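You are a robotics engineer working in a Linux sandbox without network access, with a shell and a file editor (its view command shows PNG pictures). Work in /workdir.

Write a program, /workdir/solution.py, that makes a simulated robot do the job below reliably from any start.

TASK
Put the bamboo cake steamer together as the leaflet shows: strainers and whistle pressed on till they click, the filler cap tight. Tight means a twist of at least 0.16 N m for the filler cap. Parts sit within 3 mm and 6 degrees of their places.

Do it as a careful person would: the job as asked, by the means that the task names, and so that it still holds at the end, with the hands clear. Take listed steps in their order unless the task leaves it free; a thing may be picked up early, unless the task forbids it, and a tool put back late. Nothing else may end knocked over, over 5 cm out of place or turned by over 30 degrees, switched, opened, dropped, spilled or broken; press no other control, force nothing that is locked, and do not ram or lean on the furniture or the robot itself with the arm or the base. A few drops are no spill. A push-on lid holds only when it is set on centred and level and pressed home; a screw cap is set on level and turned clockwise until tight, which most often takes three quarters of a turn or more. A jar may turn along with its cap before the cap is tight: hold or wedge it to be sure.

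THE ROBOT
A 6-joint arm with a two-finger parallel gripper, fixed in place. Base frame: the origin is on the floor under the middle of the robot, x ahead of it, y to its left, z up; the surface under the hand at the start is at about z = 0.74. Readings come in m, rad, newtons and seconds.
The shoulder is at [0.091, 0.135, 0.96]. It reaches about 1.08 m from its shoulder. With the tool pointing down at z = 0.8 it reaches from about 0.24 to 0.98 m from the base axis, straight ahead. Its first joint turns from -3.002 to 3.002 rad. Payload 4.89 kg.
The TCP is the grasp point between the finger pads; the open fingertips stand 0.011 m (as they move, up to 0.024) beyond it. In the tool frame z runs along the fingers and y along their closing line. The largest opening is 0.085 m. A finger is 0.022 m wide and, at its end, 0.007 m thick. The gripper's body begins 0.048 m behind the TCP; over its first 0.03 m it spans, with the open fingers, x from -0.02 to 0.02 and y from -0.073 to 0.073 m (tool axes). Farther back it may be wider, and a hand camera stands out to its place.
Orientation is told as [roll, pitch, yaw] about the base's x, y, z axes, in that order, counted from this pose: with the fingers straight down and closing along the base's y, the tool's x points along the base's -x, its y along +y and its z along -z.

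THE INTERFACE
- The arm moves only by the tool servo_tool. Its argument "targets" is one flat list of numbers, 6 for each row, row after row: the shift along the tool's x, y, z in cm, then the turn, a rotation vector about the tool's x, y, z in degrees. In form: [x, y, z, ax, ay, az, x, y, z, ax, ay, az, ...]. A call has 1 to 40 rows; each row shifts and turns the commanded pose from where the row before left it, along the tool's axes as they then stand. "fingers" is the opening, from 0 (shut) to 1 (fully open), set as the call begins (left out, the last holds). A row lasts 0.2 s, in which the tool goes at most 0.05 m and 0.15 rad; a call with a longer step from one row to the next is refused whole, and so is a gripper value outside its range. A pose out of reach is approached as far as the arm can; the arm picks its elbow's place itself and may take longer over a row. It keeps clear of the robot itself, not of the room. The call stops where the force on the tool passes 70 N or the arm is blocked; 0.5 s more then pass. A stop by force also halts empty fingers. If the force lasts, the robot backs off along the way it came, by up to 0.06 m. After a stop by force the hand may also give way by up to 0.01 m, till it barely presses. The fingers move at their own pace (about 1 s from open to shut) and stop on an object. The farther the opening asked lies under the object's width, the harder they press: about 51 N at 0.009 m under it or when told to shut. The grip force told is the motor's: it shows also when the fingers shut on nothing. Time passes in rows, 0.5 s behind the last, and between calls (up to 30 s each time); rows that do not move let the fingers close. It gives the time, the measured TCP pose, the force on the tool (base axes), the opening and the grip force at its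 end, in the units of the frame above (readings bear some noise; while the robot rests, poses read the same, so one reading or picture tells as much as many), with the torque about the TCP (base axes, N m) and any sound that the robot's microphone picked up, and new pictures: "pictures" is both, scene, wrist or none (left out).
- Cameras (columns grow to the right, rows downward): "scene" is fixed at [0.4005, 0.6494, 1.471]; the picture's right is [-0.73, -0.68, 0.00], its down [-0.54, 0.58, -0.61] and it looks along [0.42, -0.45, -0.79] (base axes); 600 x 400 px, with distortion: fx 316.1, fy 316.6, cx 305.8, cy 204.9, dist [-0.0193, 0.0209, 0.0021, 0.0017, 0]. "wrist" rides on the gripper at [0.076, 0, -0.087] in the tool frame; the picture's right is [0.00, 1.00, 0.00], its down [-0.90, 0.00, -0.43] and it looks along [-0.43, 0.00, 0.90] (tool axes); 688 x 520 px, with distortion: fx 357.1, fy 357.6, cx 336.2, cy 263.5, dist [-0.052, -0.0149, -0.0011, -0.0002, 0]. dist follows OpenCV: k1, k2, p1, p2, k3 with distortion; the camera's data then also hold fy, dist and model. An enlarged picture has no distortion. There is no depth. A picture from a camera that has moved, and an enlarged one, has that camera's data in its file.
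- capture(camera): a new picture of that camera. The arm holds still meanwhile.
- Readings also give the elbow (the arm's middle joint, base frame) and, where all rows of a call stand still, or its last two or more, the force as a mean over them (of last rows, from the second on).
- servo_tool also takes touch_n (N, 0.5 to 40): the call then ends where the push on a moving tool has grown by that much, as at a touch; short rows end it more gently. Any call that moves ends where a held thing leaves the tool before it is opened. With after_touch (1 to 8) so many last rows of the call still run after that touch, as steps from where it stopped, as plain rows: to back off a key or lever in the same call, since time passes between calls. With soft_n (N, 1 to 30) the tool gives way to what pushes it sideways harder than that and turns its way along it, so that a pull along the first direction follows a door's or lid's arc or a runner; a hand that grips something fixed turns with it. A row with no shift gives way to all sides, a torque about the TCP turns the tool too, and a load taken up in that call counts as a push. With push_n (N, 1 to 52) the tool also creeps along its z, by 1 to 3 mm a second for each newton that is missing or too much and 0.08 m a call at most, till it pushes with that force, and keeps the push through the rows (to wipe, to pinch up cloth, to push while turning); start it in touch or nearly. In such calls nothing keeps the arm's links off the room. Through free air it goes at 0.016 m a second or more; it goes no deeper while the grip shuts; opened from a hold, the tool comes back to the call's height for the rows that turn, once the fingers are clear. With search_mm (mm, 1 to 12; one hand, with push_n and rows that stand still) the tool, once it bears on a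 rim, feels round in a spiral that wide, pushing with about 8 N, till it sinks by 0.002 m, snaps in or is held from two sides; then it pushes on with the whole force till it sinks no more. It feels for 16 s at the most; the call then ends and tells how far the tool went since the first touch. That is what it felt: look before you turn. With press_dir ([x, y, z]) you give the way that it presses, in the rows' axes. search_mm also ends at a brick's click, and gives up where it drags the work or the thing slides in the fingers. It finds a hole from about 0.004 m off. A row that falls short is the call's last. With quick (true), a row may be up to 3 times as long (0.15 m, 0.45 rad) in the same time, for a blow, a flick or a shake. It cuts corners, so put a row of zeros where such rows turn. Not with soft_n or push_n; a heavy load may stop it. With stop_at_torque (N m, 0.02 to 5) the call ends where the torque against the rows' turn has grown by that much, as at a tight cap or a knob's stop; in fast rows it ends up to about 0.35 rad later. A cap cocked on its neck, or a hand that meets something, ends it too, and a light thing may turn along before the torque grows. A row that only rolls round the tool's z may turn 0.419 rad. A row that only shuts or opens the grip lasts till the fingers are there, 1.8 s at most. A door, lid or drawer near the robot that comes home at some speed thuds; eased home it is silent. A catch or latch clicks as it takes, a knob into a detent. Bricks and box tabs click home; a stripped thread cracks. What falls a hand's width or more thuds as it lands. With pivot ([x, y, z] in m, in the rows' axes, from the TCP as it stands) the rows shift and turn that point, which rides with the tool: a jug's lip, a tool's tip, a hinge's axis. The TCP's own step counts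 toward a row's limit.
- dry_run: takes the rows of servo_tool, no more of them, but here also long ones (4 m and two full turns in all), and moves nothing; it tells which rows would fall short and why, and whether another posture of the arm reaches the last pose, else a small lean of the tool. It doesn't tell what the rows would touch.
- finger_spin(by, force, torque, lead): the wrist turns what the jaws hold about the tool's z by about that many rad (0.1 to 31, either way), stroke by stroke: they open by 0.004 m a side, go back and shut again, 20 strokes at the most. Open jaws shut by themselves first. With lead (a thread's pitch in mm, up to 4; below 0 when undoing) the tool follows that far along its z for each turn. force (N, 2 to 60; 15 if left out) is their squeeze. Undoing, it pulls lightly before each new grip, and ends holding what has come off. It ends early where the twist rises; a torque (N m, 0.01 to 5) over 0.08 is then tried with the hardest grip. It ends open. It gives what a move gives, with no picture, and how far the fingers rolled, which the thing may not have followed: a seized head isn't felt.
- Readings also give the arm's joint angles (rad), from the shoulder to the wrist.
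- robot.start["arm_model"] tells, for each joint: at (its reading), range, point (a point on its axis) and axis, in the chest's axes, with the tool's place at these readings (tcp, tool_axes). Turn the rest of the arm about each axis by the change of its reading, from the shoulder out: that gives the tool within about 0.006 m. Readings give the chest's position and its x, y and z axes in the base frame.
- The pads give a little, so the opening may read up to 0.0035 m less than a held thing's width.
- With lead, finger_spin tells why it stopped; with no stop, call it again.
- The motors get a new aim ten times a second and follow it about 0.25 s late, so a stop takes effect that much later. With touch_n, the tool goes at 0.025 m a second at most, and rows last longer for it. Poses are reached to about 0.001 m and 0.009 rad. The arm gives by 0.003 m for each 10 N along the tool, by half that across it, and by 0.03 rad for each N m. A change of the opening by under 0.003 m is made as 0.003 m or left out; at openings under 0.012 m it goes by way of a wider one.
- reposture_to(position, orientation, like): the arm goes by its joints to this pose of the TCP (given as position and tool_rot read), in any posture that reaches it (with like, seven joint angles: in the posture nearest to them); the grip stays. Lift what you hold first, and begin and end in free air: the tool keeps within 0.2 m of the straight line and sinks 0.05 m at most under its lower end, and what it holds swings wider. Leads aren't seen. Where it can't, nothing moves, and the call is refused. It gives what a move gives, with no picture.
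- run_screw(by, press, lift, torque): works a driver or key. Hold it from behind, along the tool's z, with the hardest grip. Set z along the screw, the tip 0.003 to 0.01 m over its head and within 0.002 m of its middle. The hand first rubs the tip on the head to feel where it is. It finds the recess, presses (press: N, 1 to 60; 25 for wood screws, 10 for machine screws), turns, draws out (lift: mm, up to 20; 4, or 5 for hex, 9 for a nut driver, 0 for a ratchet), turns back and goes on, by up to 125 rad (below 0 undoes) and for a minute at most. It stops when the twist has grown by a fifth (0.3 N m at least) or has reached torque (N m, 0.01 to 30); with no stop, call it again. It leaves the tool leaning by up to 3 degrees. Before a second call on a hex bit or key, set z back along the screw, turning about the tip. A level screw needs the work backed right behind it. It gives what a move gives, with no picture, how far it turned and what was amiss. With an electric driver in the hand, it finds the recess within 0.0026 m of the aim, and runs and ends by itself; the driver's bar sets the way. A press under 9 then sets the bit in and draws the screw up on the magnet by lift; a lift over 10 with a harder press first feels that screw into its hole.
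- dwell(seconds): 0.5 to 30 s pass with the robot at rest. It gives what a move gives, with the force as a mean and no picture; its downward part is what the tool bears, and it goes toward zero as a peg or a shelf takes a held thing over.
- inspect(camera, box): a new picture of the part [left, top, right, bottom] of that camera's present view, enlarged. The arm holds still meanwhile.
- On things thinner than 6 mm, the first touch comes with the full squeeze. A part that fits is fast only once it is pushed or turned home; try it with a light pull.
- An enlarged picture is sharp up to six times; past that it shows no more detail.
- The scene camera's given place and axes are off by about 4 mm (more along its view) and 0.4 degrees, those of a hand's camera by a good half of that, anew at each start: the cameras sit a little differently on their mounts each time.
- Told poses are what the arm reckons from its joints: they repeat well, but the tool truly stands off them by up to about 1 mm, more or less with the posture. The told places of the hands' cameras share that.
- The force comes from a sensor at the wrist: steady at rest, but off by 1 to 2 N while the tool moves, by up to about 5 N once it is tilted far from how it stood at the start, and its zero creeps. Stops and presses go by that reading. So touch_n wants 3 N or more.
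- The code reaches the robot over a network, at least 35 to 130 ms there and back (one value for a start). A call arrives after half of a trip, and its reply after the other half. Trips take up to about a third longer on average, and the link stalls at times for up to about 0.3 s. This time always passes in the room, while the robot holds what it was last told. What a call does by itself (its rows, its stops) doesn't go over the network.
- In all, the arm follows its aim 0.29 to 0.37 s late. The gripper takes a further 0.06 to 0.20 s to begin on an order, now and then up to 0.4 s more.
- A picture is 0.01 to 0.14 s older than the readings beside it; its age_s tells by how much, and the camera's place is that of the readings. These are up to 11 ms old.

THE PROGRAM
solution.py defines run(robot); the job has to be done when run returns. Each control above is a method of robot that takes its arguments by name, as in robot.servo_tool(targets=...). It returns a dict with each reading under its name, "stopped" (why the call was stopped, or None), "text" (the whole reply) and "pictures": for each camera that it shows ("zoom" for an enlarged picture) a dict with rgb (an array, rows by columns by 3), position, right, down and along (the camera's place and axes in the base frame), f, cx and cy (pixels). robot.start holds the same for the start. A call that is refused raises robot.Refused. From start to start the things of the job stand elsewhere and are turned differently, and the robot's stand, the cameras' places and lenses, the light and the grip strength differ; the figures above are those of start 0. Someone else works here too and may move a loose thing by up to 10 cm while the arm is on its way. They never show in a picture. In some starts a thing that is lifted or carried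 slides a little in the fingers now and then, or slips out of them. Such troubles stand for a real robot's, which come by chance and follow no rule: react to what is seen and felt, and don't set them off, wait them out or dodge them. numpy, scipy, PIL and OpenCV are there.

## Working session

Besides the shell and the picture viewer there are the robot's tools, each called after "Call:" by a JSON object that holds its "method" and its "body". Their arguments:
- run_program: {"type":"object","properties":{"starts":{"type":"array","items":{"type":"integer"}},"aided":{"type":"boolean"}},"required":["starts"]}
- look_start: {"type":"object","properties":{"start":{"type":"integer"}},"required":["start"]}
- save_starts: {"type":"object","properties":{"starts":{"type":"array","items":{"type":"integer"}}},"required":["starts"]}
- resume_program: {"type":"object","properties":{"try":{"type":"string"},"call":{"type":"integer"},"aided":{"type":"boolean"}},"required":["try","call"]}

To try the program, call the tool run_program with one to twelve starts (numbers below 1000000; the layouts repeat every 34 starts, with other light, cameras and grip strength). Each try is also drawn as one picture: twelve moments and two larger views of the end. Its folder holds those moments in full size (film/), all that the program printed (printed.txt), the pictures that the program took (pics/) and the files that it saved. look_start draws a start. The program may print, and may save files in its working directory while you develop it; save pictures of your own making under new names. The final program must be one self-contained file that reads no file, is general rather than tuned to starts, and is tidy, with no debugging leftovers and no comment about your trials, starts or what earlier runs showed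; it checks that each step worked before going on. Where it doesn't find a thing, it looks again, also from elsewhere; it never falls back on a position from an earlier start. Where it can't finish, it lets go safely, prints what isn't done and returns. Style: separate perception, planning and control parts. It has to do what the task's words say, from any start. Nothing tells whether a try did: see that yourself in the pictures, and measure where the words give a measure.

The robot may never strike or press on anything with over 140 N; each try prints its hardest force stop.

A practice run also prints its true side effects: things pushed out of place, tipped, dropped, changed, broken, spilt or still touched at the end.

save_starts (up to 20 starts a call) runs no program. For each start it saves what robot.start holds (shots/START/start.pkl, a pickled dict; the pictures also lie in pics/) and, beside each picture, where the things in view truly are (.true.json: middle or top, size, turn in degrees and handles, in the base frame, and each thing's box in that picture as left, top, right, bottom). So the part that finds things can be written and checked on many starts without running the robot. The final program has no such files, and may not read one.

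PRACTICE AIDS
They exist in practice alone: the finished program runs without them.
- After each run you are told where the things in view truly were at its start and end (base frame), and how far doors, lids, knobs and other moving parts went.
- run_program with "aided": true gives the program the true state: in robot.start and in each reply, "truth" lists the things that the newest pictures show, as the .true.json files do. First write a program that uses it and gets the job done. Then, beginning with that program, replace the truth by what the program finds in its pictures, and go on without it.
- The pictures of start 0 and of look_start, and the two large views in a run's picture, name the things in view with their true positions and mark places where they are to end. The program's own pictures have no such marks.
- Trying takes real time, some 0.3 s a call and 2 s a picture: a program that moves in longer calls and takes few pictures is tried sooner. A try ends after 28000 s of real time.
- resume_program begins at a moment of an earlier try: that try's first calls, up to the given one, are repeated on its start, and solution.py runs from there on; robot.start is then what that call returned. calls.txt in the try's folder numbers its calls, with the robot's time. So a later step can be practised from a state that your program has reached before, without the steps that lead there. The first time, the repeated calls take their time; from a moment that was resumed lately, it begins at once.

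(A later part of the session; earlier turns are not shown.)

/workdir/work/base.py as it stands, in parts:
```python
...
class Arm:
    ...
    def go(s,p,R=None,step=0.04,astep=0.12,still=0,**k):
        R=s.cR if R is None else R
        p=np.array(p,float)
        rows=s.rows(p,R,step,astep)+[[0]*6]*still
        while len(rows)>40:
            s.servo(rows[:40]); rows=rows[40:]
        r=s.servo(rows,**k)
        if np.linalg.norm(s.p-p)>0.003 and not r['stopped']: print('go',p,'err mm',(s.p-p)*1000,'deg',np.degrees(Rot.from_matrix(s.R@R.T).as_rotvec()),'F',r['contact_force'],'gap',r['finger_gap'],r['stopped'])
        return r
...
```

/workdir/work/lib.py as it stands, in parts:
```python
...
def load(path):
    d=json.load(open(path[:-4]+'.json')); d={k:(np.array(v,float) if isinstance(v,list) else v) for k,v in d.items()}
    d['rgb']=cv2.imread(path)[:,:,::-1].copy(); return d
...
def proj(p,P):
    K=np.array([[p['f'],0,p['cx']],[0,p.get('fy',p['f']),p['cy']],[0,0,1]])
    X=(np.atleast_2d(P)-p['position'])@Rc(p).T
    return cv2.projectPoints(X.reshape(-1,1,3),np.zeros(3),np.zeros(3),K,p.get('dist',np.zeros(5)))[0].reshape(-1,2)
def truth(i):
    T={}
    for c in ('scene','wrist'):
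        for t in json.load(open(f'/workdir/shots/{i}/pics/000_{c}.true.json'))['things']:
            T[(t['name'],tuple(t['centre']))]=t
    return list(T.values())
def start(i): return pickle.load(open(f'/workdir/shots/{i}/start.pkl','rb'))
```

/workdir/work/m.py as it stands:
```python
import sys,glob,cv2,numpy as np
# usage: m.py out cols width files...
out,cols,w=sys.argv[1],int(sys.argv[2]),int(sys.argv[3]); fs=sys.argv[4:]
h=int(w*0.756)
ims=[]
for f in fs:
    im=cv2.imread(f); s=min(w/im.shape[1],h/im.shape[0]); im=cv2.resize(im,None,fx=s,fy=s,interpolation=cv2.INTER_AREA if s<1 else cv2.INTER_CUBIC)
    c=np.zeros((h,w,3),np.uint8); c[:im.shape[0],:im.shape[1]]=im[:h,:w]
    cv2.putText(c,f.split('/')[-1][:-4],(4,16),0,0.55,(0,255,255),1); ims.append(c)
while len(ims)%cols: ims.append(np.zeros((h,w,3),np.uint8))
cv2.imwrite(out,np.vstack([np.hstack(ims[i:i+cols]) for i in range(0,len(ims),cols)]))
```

```bash
cd /workdir; cat runs/008_start7/printed.txt | sed 's/ \[\]$//; s/F: \[[^]]*\] ; mean force/Fm/; s/finger_gap/g/; s/moment/M/' | paste -sd'\n' | head -110
```

```text
## grip | p: [0.7159, 0.6127, 0.7657] ; Fm: [-0.16, -0.34, -0.17] ; M: [0.02, 0.05, 0.0] ; g: 0.0334
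## touch | p: [0.8079, 0.4589, 0.838] ; F: [0.0, -0.5, -0.3] ; M: [-0.02, 0.07, 0.01] ; g: 0.0334 ; stopped in row 10: touch; 
   TRUTH [([0.808, 0.46, 0.822], 130.0, 0, [0.812, 0.831])]
## push | p: [0.8079, 0.4589, 0.8379] ; Fm: [-3.01, -3.28, 6.91] ; M: [-0.02, 0.14, 0.02] ; g: 0.0334
## spin | p: [0.8086, 0.4598, 0.8347] ; Fm: [0.25, -0.2, -0.54] ; M: [0.0, 0.03, 0.03] ; g: 0.0509 ; fingers rolled: 14.992 ; strokes: 6
   TRUTH [([0.808, 0.46, 0.817], -9.0, 0, [0.807, 0.826])]
## spin | p: [0.8084, 0.4594, 0.8344] ; Fm: [0.19, -0.07, -0.56] ; M: [0.0, 0.09, 0.01] ; g: 0.0505 ; fingers rolled: 3.508 ; strokes: 4 ; stopped: the twist at the wrist rose to the torque asked for
   TRUTH [([0.808, 0.46, 0.816], 137.0, 0, [0.806, 0.825])]
## regrip | p: [0.8085, 0.4594, 0.835] ; Fm: [0.36, -0.7, -0.59] ; M: [0.0, 0.01, -0.08] ; g: 0.0331
## more | p: [0.8085, 0.4594, 0.8351] ; Fm: [0.3, -0.58, -0.68] ; M: [0.03, 0.02, 0.23] ; g: 0.0331
   TRUTH [([0.808, 0.46, 0.816], 137.0, 0, [0.806, 0.825])]
## more | p: [0.8085, 0.4594, 0.8351] ; Fm: [0.34, -0.09, -0.66] ; M: [0.0, 0.05, 0.25] ; g: 0.0331
   TRUTH [([0.808, 0.46, 0.816], 136.0, 0, [0.806, 0.825])]
## more | p: [0.8085, 0.4594, 0.8351] ; Fm: [0.36, -0.17, -0.67] ; M: [-0.02, 0.1, 0.3] ; g: 0.0331
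   TRUTH [([0.808, 0.46, 0.816], 135.0, 0, [0.806, 0.825])]
## open | p: [0.8085, 0.4594, 0.8352] ; Fm: [0.36, -0.21, -0.59] ; M: [-0.03, 0.09, 0.02] ; g: 0.0471
   TRUTH [([0.808, 0.46, 0.816], 135.0, 0, [0.806, 0.825])]
## grip | p: [0.6371, 0.4559, 0.7699] ; Fm: [0.26, 0.1, 0.09] ; M: [0.01, 0.07, 0.01] ; g: 0.0296
## search | p: [0.7277, 0.3537, 0.8372] ; Fm: [0.68, -0.42, 5.5] ; M: [0.0, 0.05, 0.0] ; g: 0.0296 ; the tool went since the first touch: [0.0, -0.001, 0.0002] ; stopped in row 4: it sank and bears again, or is held from two sides; the commanded pose is now the measured one
   TRUTH [([0.728, 0.355, 0.818], -128.0, 1, [0.807, 0.829])]
   TRUTH [([0.728, 0.355, 0.818], -127.0, 0, [0.807, 0.828])]
## touch | p: [0.7279, 0.3549, 0.852] ; F: [0.4, -0.1, 0.1] ; M: [-0.01, 0.02, 0.04] ; g: 0.0 ; stopped in row 8: touch; 
## push5 | p: [0.728, 0.3549, 0.8519] ; Fm: [-0.38, -0.41, 4.68] ; M: [0.0, 0.06, 0.03] ; g: 0.0
   TRUTH [([0.728, 0.355, 0.818], -127.0, 0, [0.807, 0.828])]
## push10 | p: [0.7283, 0.3552, 0.8518] ; Fm: [-1.42, -0.67, 9.22] ; M: [-0.02, 0.16, 0.04] ; g: 0.0
   TRUTH [([0.728, 0.355, 0.818], -127.0, 0, [0.807, 0.828])]
## push15 | p: [0.7283, 0.3553, 0.8518] ; Fm: [-2.98, -1.24, 13.99] ; M: [-0.06, 0.23, 0.04] ; g: 0.0
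   TRUTH [([0.728, 0.355, 0.818], -127.0, 0, [0.807, 0.828])]
## push20 | p: [0.7283, 0.3553, 0.8517] ; Fm: [-3.67, -0.98, 19.19] ; M: [-0.06, 0.2, 0.05] ; g: 0.0
   TRUTH [([0.728, 0.355, 0.818], -127.0, 0, [0.807, 0.828])]
## push25 | p: [0.7282, 0.3551, 0.8517] ; Fm: [-4.04, -0.47, 23.55] ; M: [0.02, 0.21, 0.03] ; g: 0.0
   TRUTH [([0.728, 0.355, 0.818], -127.0, 0, [0.807, 0.828])]
## push30 | p: [0.7282, 0.3553, 0.8515] ; Fm: [-5.54, -0.92, 29.02] ; M: [-0.07, 0.31, 0.03] ; g: 0.0
   TRUTH [([0.728, 0.355, 0.817], -127.0, 0, [0.807, 0.828])]
## push35 | p: [0.7278, 0.3551, 0.8505] ; Fm: [-6.82, -2.2, 33.14] ; M: [-0.1, 0.47, 0.03] ; g: 0.0 ; heard: snap
   TRUTH [([0.728, 0.355, 0.817], -127.0, 0, [0.806, 0.827])]
## push40 | p: [0.7278, 0.3551, 0.8504] ; Fm: [-8.26, -3.5, 39.08] ; M: [-0.11, 0.5, 0.03] ; g: 0.0
   TRUTH [([0.728, 0.355, 0.817], -127.0, 0, [0.806, 0.827])]
## push45 | p: [0.7278, 0.3551, 0.8504] ; Fm: [-9.46, -3.95, 44.27] ; M: [-0.09, 0.59, 0.04] ; g: 0.0
   TRUTH [([0.728, 0.355, 0.817], -127.0, 0, [0.806, 0.827])]
## push50 | p: [0.7279, 0.3551, 0.8504] ; Fm: [-10.56, -4.38, 48.94] ; M: [-0.13, 0.58, 0.04] ; g: 0.0
   TRUTH [([0.728, 0.355, 0.817], -127.0, 0, [0.806, 0.827])]
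go [0.728 0.355 0.9  ] err mm [  0.   -0.7 -26.4] deg [ 0.0006  0.2865 -0.2292] F [0.6, -0.2, -1.4] gap 0.0471 None
## grip | p: [0.7285, 0.3544, 0.835] ; Fm: [-0.01, -2.14, 0.29] ; M: [-0.04, 0.04, 0.04] ; g: 0.0296
## pull | p: [0.7285, 0.3544, 0.835] ; Fm: [-0.63, -3.45, 0.01] ; M: [0.01, 0.06, 0.04] ; g: 0.0296
   TRUTH [([0.728, 0.355, 0.817], -127.0, 0, [0.806, 0.827])]
## pull | p: [0.7285, 0.3544, 0.835] ; Fm: [-0.12, -3.29, -1.98] ; M: [-0.05, 0.04, 0.05] ; g: 0.0296
   TRUTH [([0.728, 0.355, 0.817], -127.0, 0, [0.806, 0.827])]
## pull | p: [0.7285, 0.3544, 0.835] ; Fm: [0.48, -3.08, -3.96] ; M: [-0.04, 0.0, 0.05] ; g: 0.0296
   TRUTH [([0.728, 0.355, 0.817], -127.0, 0, [0.806, 0.827])]
## pull | p: [0.7285, 0.3544, 0.835] ; Fm: [1.01, -2.84, -5.97] ; M: [-0.03, 0.0, 0.06] ; g: 0.0296
   TRUTH [([0.728, 0.355, 0.817], -127.0, 0, [0.806, 0.827])]
go [0.728 0.355 0.9  ] err mm [-0.3  0.9  4.7] deg [ 0.1143 -0.2866 -0.1143] F [-0.1, -0.5, -0.5] gap 0.0467 None
   TRUTH [([0.728, 0.355, 0.817], -127.0, 0, [0.806, 0.827])]
go [0.615 0.267 0.793] err mm [ 0.7    -1.      3.6091] deg [ 0.5735 -0.2277  0.2876] F [1.9, -1.7, 5.9] gap 0.065 None
## grip | p: [0.6152, 0.2663, 0.7922] ; Fm: [-0.03, -0.4, -0.24] ; M: [0.05, 0.03, 0.03] ; g: 0.0
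## touch | p: [0.7273, 0.3551, 0.8507] ; F: [0.7, 0.5, -0.1] ; M: [-0.07, 0.11, 0.0] ; g: 0.0 ; stopped in row 23: touch; 
   TRUTH []
## push8 | p: [0.7273, 0.3551, 0.8507] ; Fm: [-1.35, -0.59, 7.32] ; M: [-0.07, 0.13, 0.01] ; g: 0.0
   TRUTH []
## push15 | p: [0.7273, 0.3551, 0.8506] ; Fm: [-2.87, -1.16, 13.89] ; M: [-0.05, 0.21, 0.02] ; g: 0.0
   TRUTH []
## push25 | p: [0.7273, 0.3551, 0.8506] ; Fm: [-5.04, -1.99, 22.92] ; M: [-0.1, 0.34, 0.02] ; g: 0.0
   TRUTH []
## side | p: [0.7271, 0.355, 0.8506] ; Fm: [0.72, -0.79, 24.15] ; M: [-0.06, 0.2, 0.04] ; g: 0.0
   TRUTH []
## side | p: [0.7273, 0.3551, 0.8506] ; Fm: [-5.21, -2.07, 24.9] ; M: [-0.07, 0.29, 0.02] ; g: 0.0
   TRUTH []
## side | p: [0.7274, 0.3551, 0.8506] ; Fm: [-12.86, -3.77, 25.68] ; M: [-0.06, 0.35, 0.02] ; g: 0.0
   TRUTH []
## side | p: [0.7273, 0.3551, 0.8506] ; Fm: [-5.86, -2.25, 24.99] ; M: [-0.05, 0.3, 0.02] ; g: 0.0
   TRUTH []
go [0.7272 0.3553 0.93  ] err mm [  0.1  -0.3 -12.7] deg [-0.0007  0.1146 -0.1146] F [-0.1, 0.0, -1.4] gap 0.06 None
   TRUTH []
## grip | p: [0.5723, 0.4123, 0.7831] ; Fm: [0.04, -0.57, -0.7] ; M: [0.07, 0.01, 0.0] ; g: 0.0148
## touch | p: [0.7285, 0.3551, 0.8802] ; F: [-0.3, -0.2, 0.0] ; M: [0.03, -0.03, -0.01] ; g: 0.0148
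   TRUTH [([0.722, 0.356, 0.853], -125.0, 0, [0.837, 0.868])]
## push8 | p: [0.7285, 0.3552, 0.8701] ; Fm: [-0.32, -0.5, 1.68] ; M: [0.01, 0.1, 0.0] ; g: 0.0148
   TRUTH [([0.723, 0.356, 0.843], -125.0, 0, [0.827, 0.858])]
## push15 | p: [0.7286, 0.3553, 0.8701] ; Fm: [-2.81, -1.43, 13.42] ; M: [-0.05, 0.27, 0.01] ; g: 0.0148
   TRUTH [([0.723, 0.356, 0.843], -125.0, 0, [0.827, 0.858])]
go [0.7286 0.3553 0.95  ] err mm [-0.1 -0.1 -7.5] deg [-0.0003 -0.1146 -0.0573] F [0.4, -0.4, -0.9] gap 0.0346 None
   TRUTH [([0.723, 0.356, 0.843], -125.0, 0, [0.827, 0.858])]
```

```bash
cd /workdir; ls runs/008_start7/pics/*.png | tail -24 | tr '\n' ' ' | sed 's/runs.008_start7.pics.//g'; python3 work/m.py work/a.png 3 560 $(ls runs/008_start7/pics/*wrist.png | tail -17 | sed -n '1p;2p;3p;12p;13p;14p')
```

```text
051_wrist.png 052_wrist.png 057_wrist.png 058_wrist.png 059_wrist.png 060_wrist.png 062_wrist.png 068_wrist.png 072_wrist.png 073_wrist.png 074_wrist.png 075_wrist.png 076_wrist.png 078_wrist.png 079_wrist.png 080_wrist.png 081_wrist.png 083_wrist.png 089_wrist.png 092_wrist.png 093_wrist.png 095_wrist.png 096_wrist.png 098_wrist.png 
```

View /workdir/work/a.png

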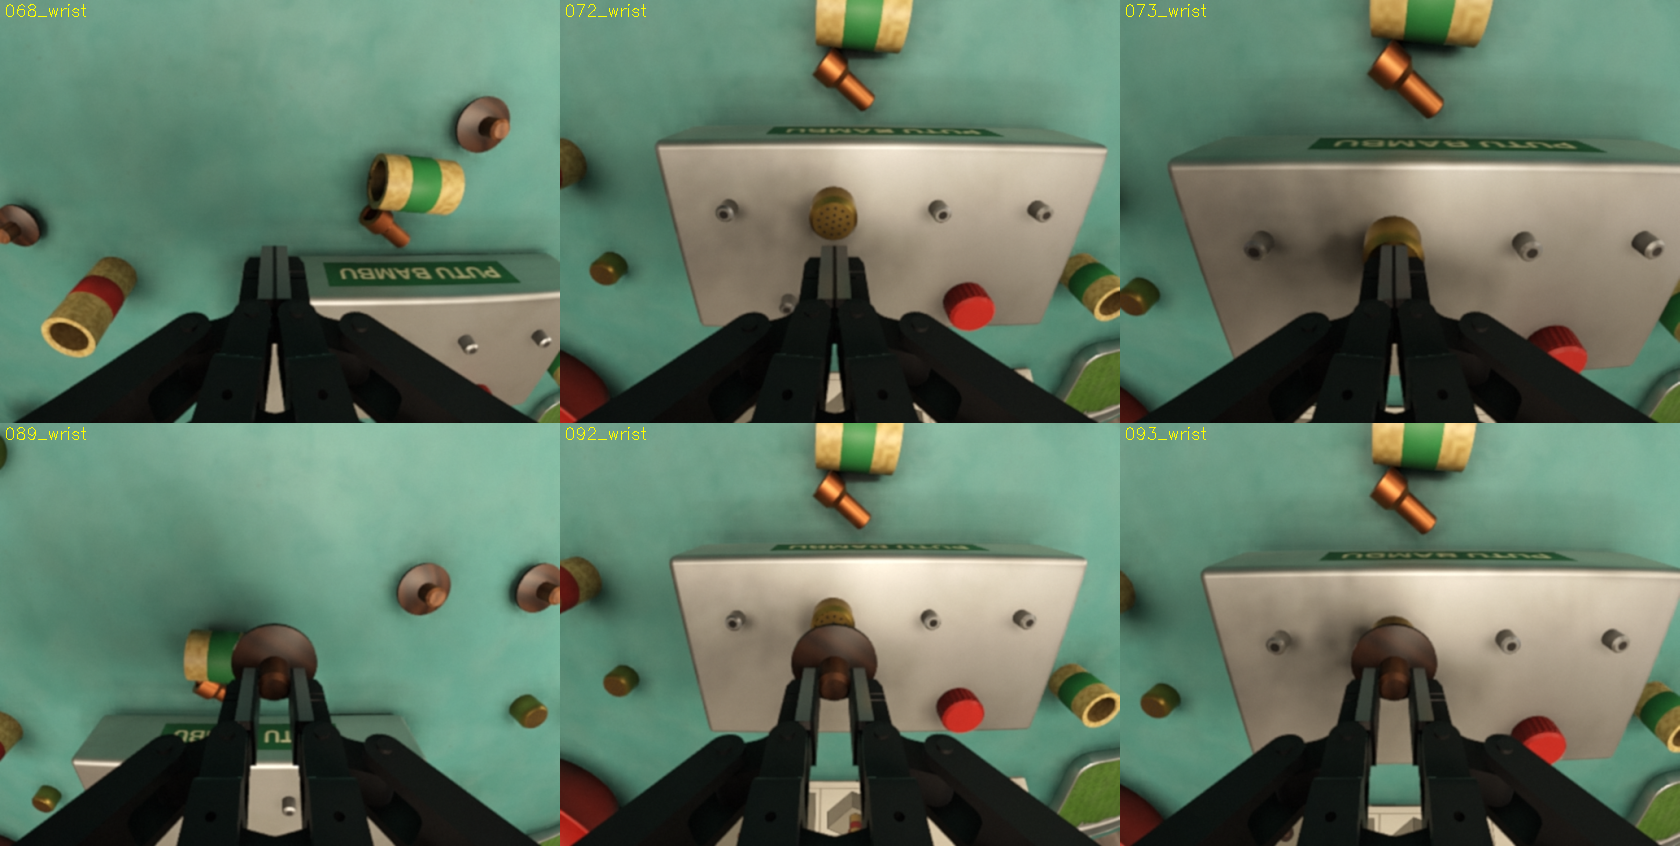

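```bash
mkdir -p /workdir/src; cd /workdir/work; cat > prof.py <<'E'
from lib import *
from scipy.optimize import minimize
def circ(c,u,r,h,n=120):
    u=np.array(u,float); e1=np.cross(u,[0.3,0.7,0.1]); e1/=np.linalg.norm(e1); e2=np.cross(u,e1)
    a=np.linspace(0,2*np.pi,n); return np.array(c)+h*u+r*(np.cos(a)[:,None]*e1+np.sin(a)[:,None]*e2)
def rect(p,c,u,name,hr=(-0.005,0.05),w=0.026):
    # image sampled on the plane through the axis that faces the camera / horizontal plane
    pass
def show(f,c,u,prof,s=1.3):
    p=load(f); im=cv2.resize(p['rgb'][:,:,::-1],None,fx=s,fy=s,interpolation=cv2.INTER_CUBIC)
    for r,h in prof:
        uv=(proj(p,circ(c,u,r/1e3,h/1e3))+0.5)*s-0.5
        for q in uv[::2]: cv2.circle(im,(int(round(q[0])),int(round(q[1]))),0,(255,0,255),1)
    return im
def grad(p,sig):
    I=np.log(p['rgb'].astype(np.float32)+20); I=cv2.GaussianBlur(I,(0,0),sig)
    return cv2.Sobel(I,-1,1,0)/8,cv2.Sobel(I,-1,0,1)/8
def score(p,G,c,u,prof):
    tot=0
    for r,h in prof:
        uv=proj(p,circ(c,u,r/1e3,h/1e3)).astype(np.float32); t=np.gradient(uv,axis=0); t/=np.linalg.norm(t,axis=1)[:,None]+1e-9
        gx=cv2.remap(G[0],uv[None,:,0],uv[None,:,1],cv2.INTER_LINEAR)[0]; gy=cv2.remap(G[1],uv[None,:,0],uv[None,:,1],cv2.INTER_LINEAR)[0]
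        tot+=np.sqrt(np.linalg.norm(gx*t[:,1:2]-gy*t[:,0:1],axis=1)+1e-4).mean()
    return tot
def fit(fs,c,u,prof,free):
    ps=[load(f) for f in fs]; prof=np.array(prof,float); n=len(ps); x=np.zeros(2*n)
    def cc(x,i): return np.array(c)+np.r_[x[2*i:2*i+2],0]/1e3
    for i,p in enumerate(ps):
        G=grad(p,4); g=[(score(p,G,np.array(c)+[a/1e3,b/1e3,0],u,prof),a,b) for a in np.arange(-7,7,0.7) for b in np.arange(-4,4,0.7)]
        x[2*i:2*i+2]=max(g)[1:]
    y=np.zeros(len(free))
    def pr(y):
        q=prof.copy()
        for v,idx in zip(y,free):
            for ij in idx: q[ij]+=v
        return q
    for sig in (4,2):
        Gs=[grad(p,sig) for p in ps]
        f=lambda z:-sum(score(p,G,cc(z,i),u,pr(z[2*n:])) for i,(p,G) in enumerate(zip(ps,Gs)))
        z=np.r_[x,y]; z=minimize(f,z,method='Nelder-Mead',options=dict(initial_simplex=np.vstack([z,z+np.eye(len(z))*0.4]),maxfev=2500,xatol=0.01,fatol=1e-5)).x; x,y=z[:2*n],z[2*n:]
    print(x,np.round(pr(y),2).tolist())
    return [show(f,cc(x,i),u,pr(y),0.72) for i,f in enumerate(fs)]
D='/workdir/runs/004_start7/pics/%03d_zoom.png'; Z=[0,0,1]
o=[]
o+=fit([D%9,D%13],[0.448,0.201,0.74],Z,[(15,0),(15,18.5),(12.5,21)],[[(0,0),(1,0)],[(1,1)],[(2,0)]])
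o+=fit([D%18,D%23],[0.572,0.412,0.74],Z,[(21,7),(21,11),(7.5,11),(7.5,29),(5.6,31)],[[(0,0),(1,0)],[(0,1)],[(1,1)],[(2,1)],[(2,0),(3,0)],[(3,1)],[(4,0)]])
o+=fit([D%28],[0.615,0.267,0.74],Z,[(21,56),(16.8,56),(15.5,54.5)],[[(0,0)],[(1,0)],[(2,0)]])
o+=fit([D%42],[0.712,0.112,0.74],Z,[(21,80),(16.8,80),(15.5,78.5)],[[(0,0)],[(1,0)],[(2,0)]])
o+=fit([D%37],[0.716,0.613,0.74],Z,[(17,0),(17,17.5),(15,19)],[[(0,0),(1,0)],[(1,1)],[(2,0)]])
o+=fit([D%52],[0.808,0.46,0.806],Z,[(13,0),(13,10),(12,11),(10,11)],[[(0,0),(1,0)],[(1,1)],[(2,0)],[(2,1),(3,1)],[(3,0)]])
o+=fit([D%56],[0.728,0.425,0.806],Z,[(6,0),(6,10.5),(4.5,12),(2.8,12)],[[(0,0),(1,0)],[(1,1)],[(2,0)],[(2,1),(3,1)],[(3,0)]])
t=np.radians(96.6); u=np.array([np.sin(t)*np.cos(np.pi/4),np.sin(t)*np.sin(np.pi/4),np.cos(t)])
o+=fit([D%33],np.array([0.648,0.368,0.7495])-0.023*u,u,[(12,0),(12,15),(7.5,19),(7.5,45),(6.5,46)],[[(0,0),(1,0)],[(1,1)],[(2,1)],[(2,0),(3,0)],[(3,1)]])
o=[cv2.resize(i,(495,372)) for i in o]
while len(o)%4:o.append(o[0]*0)
cv2.imwrite('a.png',np.vstack([np.hstack(o[i:i+4]) for i in range(0,len(o),4)]))
E
time python3 prof.py
```

```text
[3.0715 0.5587 5.0043 1.4102] [[13.66, 0.0], [13.66, 20.06], [12.45, 21.0]]
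[2.9592 0.4857 4.93   1.2985] [[20.94, 7.84], [20.94, 10.81], [7.59, 15.09], [7.59, 29.03], [5.47, 31.0]]
[ 3.5228 -0.4554] [[20.78, 56.0], [15.16, 56.0], [15.28, 54.5]]
[ 2.8429 -0.452 ] [[20.75, 80.0], [15.14, 80.0], [15.27, 78.5]]
[ 2.8179 -0.2066] [[16.99, 0.0], [16.99, 16.64], [14.89, 19.0]]
[4.4774 0.6798] [[12.45, 0.0], [12.45, 9.63], [10.29, 12.07], [10.3, 12.07]]
[4.2034 0.634 ] [[6.02, 0.0], [6.02, 10.38], [4.54, 11.99], [2.85, 11.99]]
[3.1844 0.6012] [[10.49, 0.0], [10.49, 16.06], [8.0, 18.99], [8.0, 44.82], [6.5, 46.0]]
real	0m5.919s
user	0m5.798s
sys	0m0.171s
```

View /workdir/work/a.png

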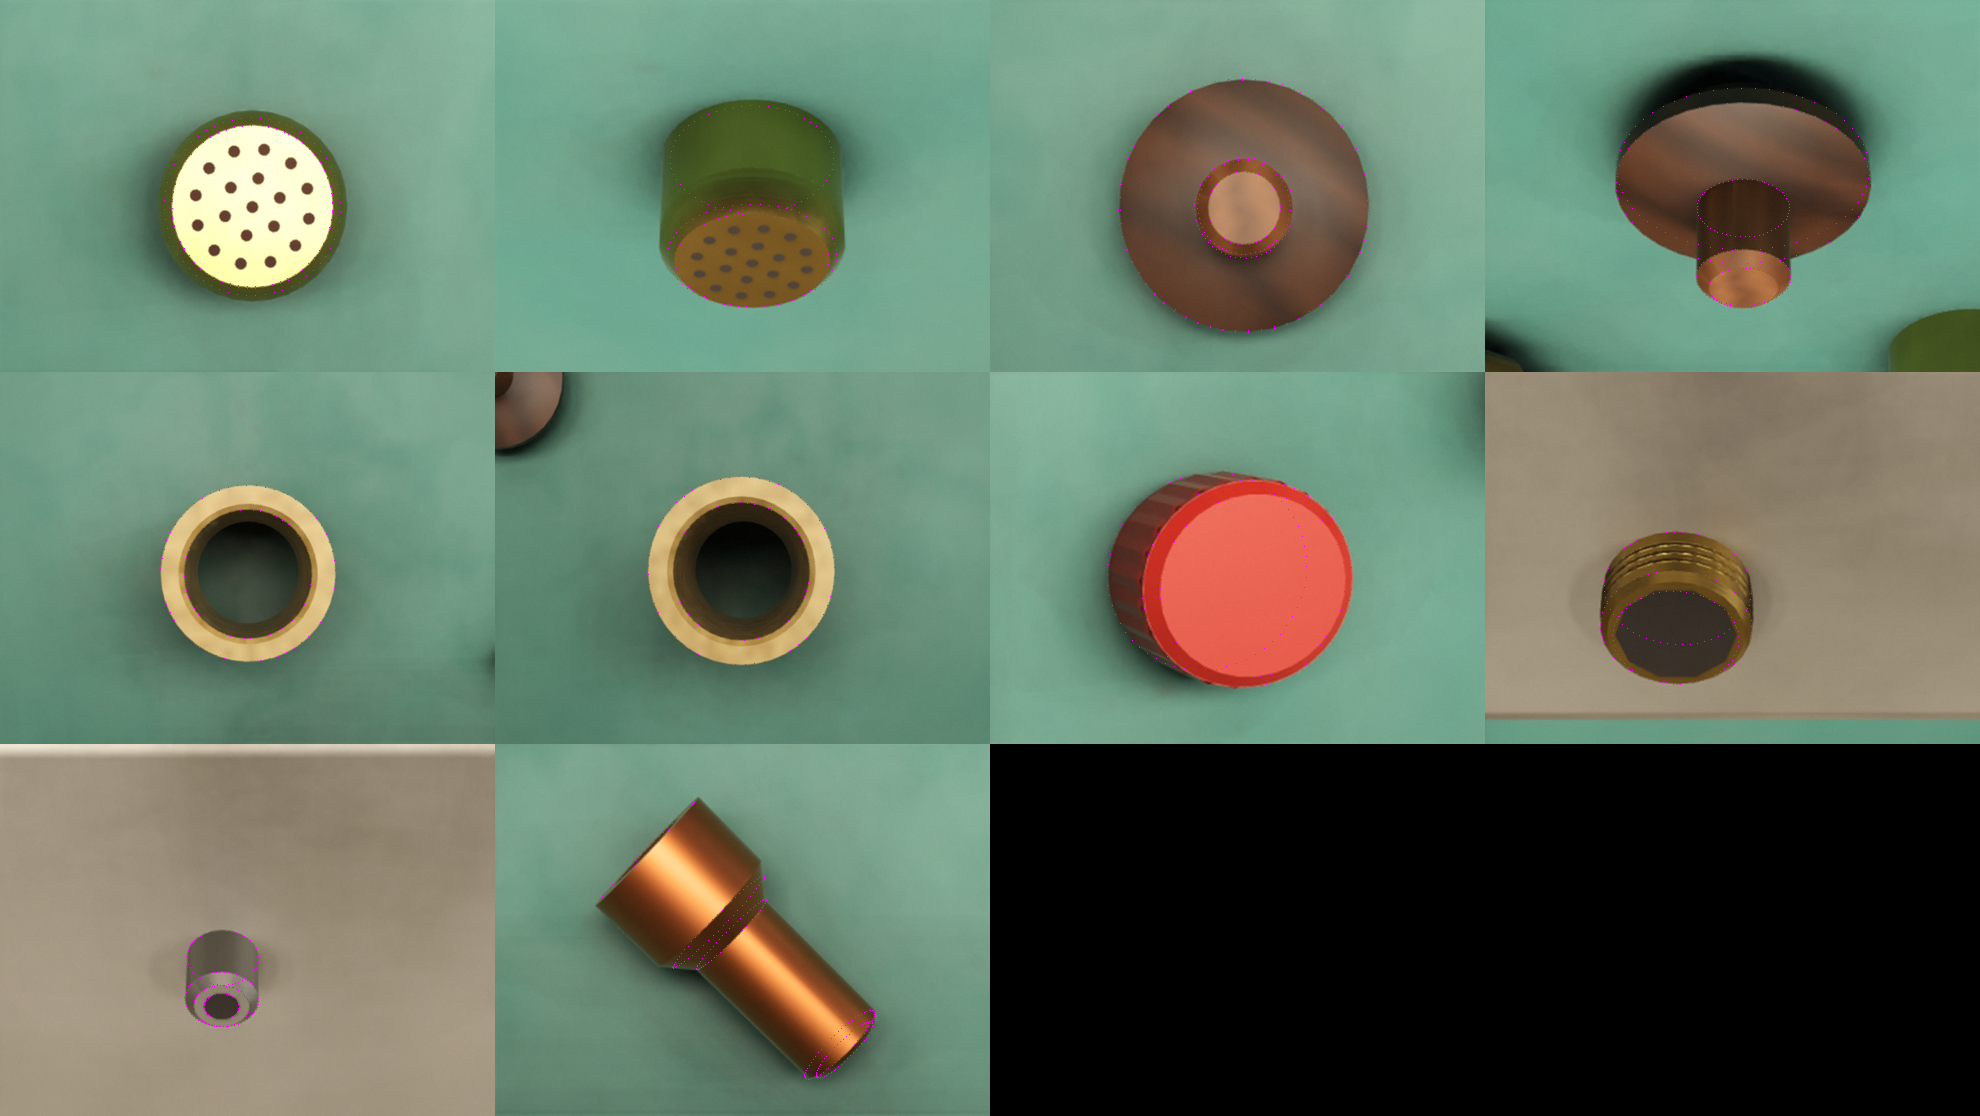

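```bash
cd /workdir/work; cat > t.py <<'E'
from lib import *
import collections
S=collections.defaultdict(list); TB=[]
for i in range(34):
    p=start(i)['pictures']['wrist']; T=truth(i)
    I=p['rgb'].astype(np.float32); hsv=cv2.cvtColor(I/255,cv2.COLOR_RGB2HSV)
    m=(hsv[...,0]>140)&(hsv[...,0]<200)&(hsv[...,1]>0.12)&(hsv[...,2]>0.2)
    c=np.median(I[m],0); TB.append(c)
    L=np.log(I[m]+10); a=L[:,0]-L[:,1]; b=L[:,2]-L[:,1]
    print(i,c,'rg',np.percentile(a,[2,50,98]).round(2),'bg',np.percentile(b,[2,50,98]).round(2),'G',np.percentile(I[m][:,1],[2,98]), 'noise %.1f'%np.median(np.abs(cv2.Laplacian(I[...,1],-1))[m]))
E
python3 t.py; python3 - <<'E'
import cv2,pickle,numpy as np
ims=[]
for i in (9,11,13,14,15,23,26,27,29,31,32,33):
    im=pickle.load(open(f'/workdir/shots/{i}/start.pkl','rb'))['pictures']['wrist']['rgb'][:,:,::-1].copy()
    im=cv2.resize(im,(460,348),interpolation=cv2.INTER_AREA); cv2.putText(im,str(i),(5,25),0,0.9,(0,255,255),2); ims.append(im)
cv2.imwrite('/workdir/work/a.png',np.vstack([np.hstack(ims[j:j+4]) for j in range(0,12,4)]))
E
```

```text
0 [ 84. 128. 108.] rg [-0.45 -0.37 -0.3 ] bg [-0.17 -0.15 -0.13] G [ 93. 152.] noise 2.0
1 [ 87. 133. 118.] rg [-0.48 -0.38 -0.31] bg [-0.14 -0.11 -0.09] G [ 73. 154.] noise 2.0
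2 [157. 202. 181.] rg [-0.34 -0.24 -0.2 ] bg [-0.16 -0.1  -0.09] G [136. 209.] noise 2.0
3 [154. 202. 190.] rg [-0.37 -0.26 -0.2 ] bg [-0.11 -0.06 -0.05] G [128. 254.] noise 2.0
4 [ 68. 108.  95.] rg [-0.49 -0.41 -0.34] bg [-0.14 -0.12 -0.1 ] G [ 69. 127.] noise 2.0
5 [103. 156. 141.] rg [-0.5  -0.38 -0.3 ] bg [-0.14 -0.1  -0.09] G [ 86. 189.] noise 2.0
6 [132. 179. 162.] rg [-0.39 -0.29 -0.23] bg [-0.13 -0.1  -0.07] G [119. 201.] noise 5.0
7 [107. 153. 131.] rg [-0.43 -0.33 -0.26] bg [-0.18 -0.14 -0.13] G [103. 183.] noise 2.0
8 [151. 219. 203.] rg [-0.48 -0.34 -0.14] bg [-0.11 -0.07  0.  ] G [ 83. 255.] noise 4.0
9 [ 78. 121. 101.] rg [-0.46 -0.37 -0.31] bg [-0.19 -0.16 -0.14] G [ 69. 136.] noise 3.0
10 [174. 228. 214.] rg [-0.39 -0.26 -0.18] bg [-0.11 -0.06 -0.04] G [145. 250.] noise 4.0
11 [123. 175. 160.] rg [-0.39 -0.33 -0.22] bg [-0.11 -0.09 -0.07] G [ 95. 194.] noise 3.0
12 [124. 181. 161.] rg [-0.47 -0.35 -0.29] bg [-0.15 -0.11 -0.08] G [116. 198.] noise 2.0
13 [ 73. 116. 105.] rg [-0.5  -0.41 -0.31] bg [-0.13 -0.1  -0.07] G [ 66. 127.] noise 4.0
14 [122. 175. 164.] rg [-0.44 -0.33 -0.24] bg [-0.1  -0.06 -0.04] G [114. 193.] noise 4.0
15 [141. 197. 186.] rg [-0.45 -0.31 -0.24] bg [-0.11 -0.06 -0.04] G [134. 209.] noise 4.0
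16 [123. 184. 167.] rg [-0.47 -0.37 -0.25] bg [-0.13 -0.09 -0.06] G [107. 208.] noise 5.0
17 [106. 149. 137.] rg [-0.42 -0.31 -0.25] bg [-0.12 -0.08 -0.07] G [ 82. 174.] noise 2.0
18 [102. 149. 131.] rg [-0.43 -0.34 -0.25] bg [-0.15 -0.12 -0.1 ] G [ 86. 172.] noise 3.0
19 [ 94. 137. 118.] rg [-0.44 -0.34 -0.28] bg [-0.16 -0.14 -0.12] G [ 76. 158.] noise 2.0
20 [ 85. 128. 115.] rg [-0.45 -0.36 -0.27] bg [-0.13 -0.1  -0.07] G [ 80. 140.] noise 5.0
21 [ 81. 121. 105.] rg [-0.45 -0.36 -0.28] bg [-0.16 -0.13 -0.1 ] G [ 73. 132.] noise 5.0
22 [ 81. 125. 110.] rg [-0.46 -0.39 -0.29] bg [-0.14 -0.12 -0.09] G [ 85. 141.] noise 2.0
23 [ 97. 164. 159.] rg [-0.56 -0.48 -0.16] bg [-0.08 -0.03 -0.02] G [ 59. 178.] noise 2.0
24 [107. 162. 142.] rg [-0.47 -0.38 -0.28] bg [-0.16 -0.13 -0.1 ] G [ 99. 190.] noise 2.0
25 [ 67. 109.  99.] rg [-0.51 -0.43 -0.32] bg [-0.12 -0.09 -0.07] G [ 64. 134.] noise 3.0
26 [ 81. 125. 114.] rg [-0.47 -0.39 -0.28] bg [-0.12 -0.09 -0.06] G [ 79. 137.] noise 5.0
27 [ 88. 134. 123.] rg [-0.45 -0.38 -0.24] bg [-0.11 -0.08 -0.06] G [ 77. 144.] noise 3.0
28 [ 71. 116. 106.] rg [-0.51 -0.44 -0.33] bg [-0.11 -0.07 -0.05] G [ 73. 128.] noise 2.0
29 [103. 148. 128.] rg [-0.42 -0.34 -0.25] bg [-0.16 -0.14 -0.12] G [ 94. 168.] noise 2.0
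30 [104. 163. 149.] rg [-0.48 -0.42 -0.28] bg [-0.12 -0.08 -0.06] G [ 90. 178.] noise 3.0
31 [110. 160. 142.] rg [-0.43 -0.35 -0.13] bg [-0.15 -0.11  0.04] G [101. 184.] noise 5.0
32 [ 83. 130. 116.] rg [-0.48 -0.4  -0.31] bg [-0.13 -0.1  -0.09] G [ 73. 150.] noise 2.0
33 [108. 163. 158.] rg [-0.49 -0.38 -0.3 ] bg [-0.05 -0.03 -0.02] G [105. 174.] noise 3.0
```

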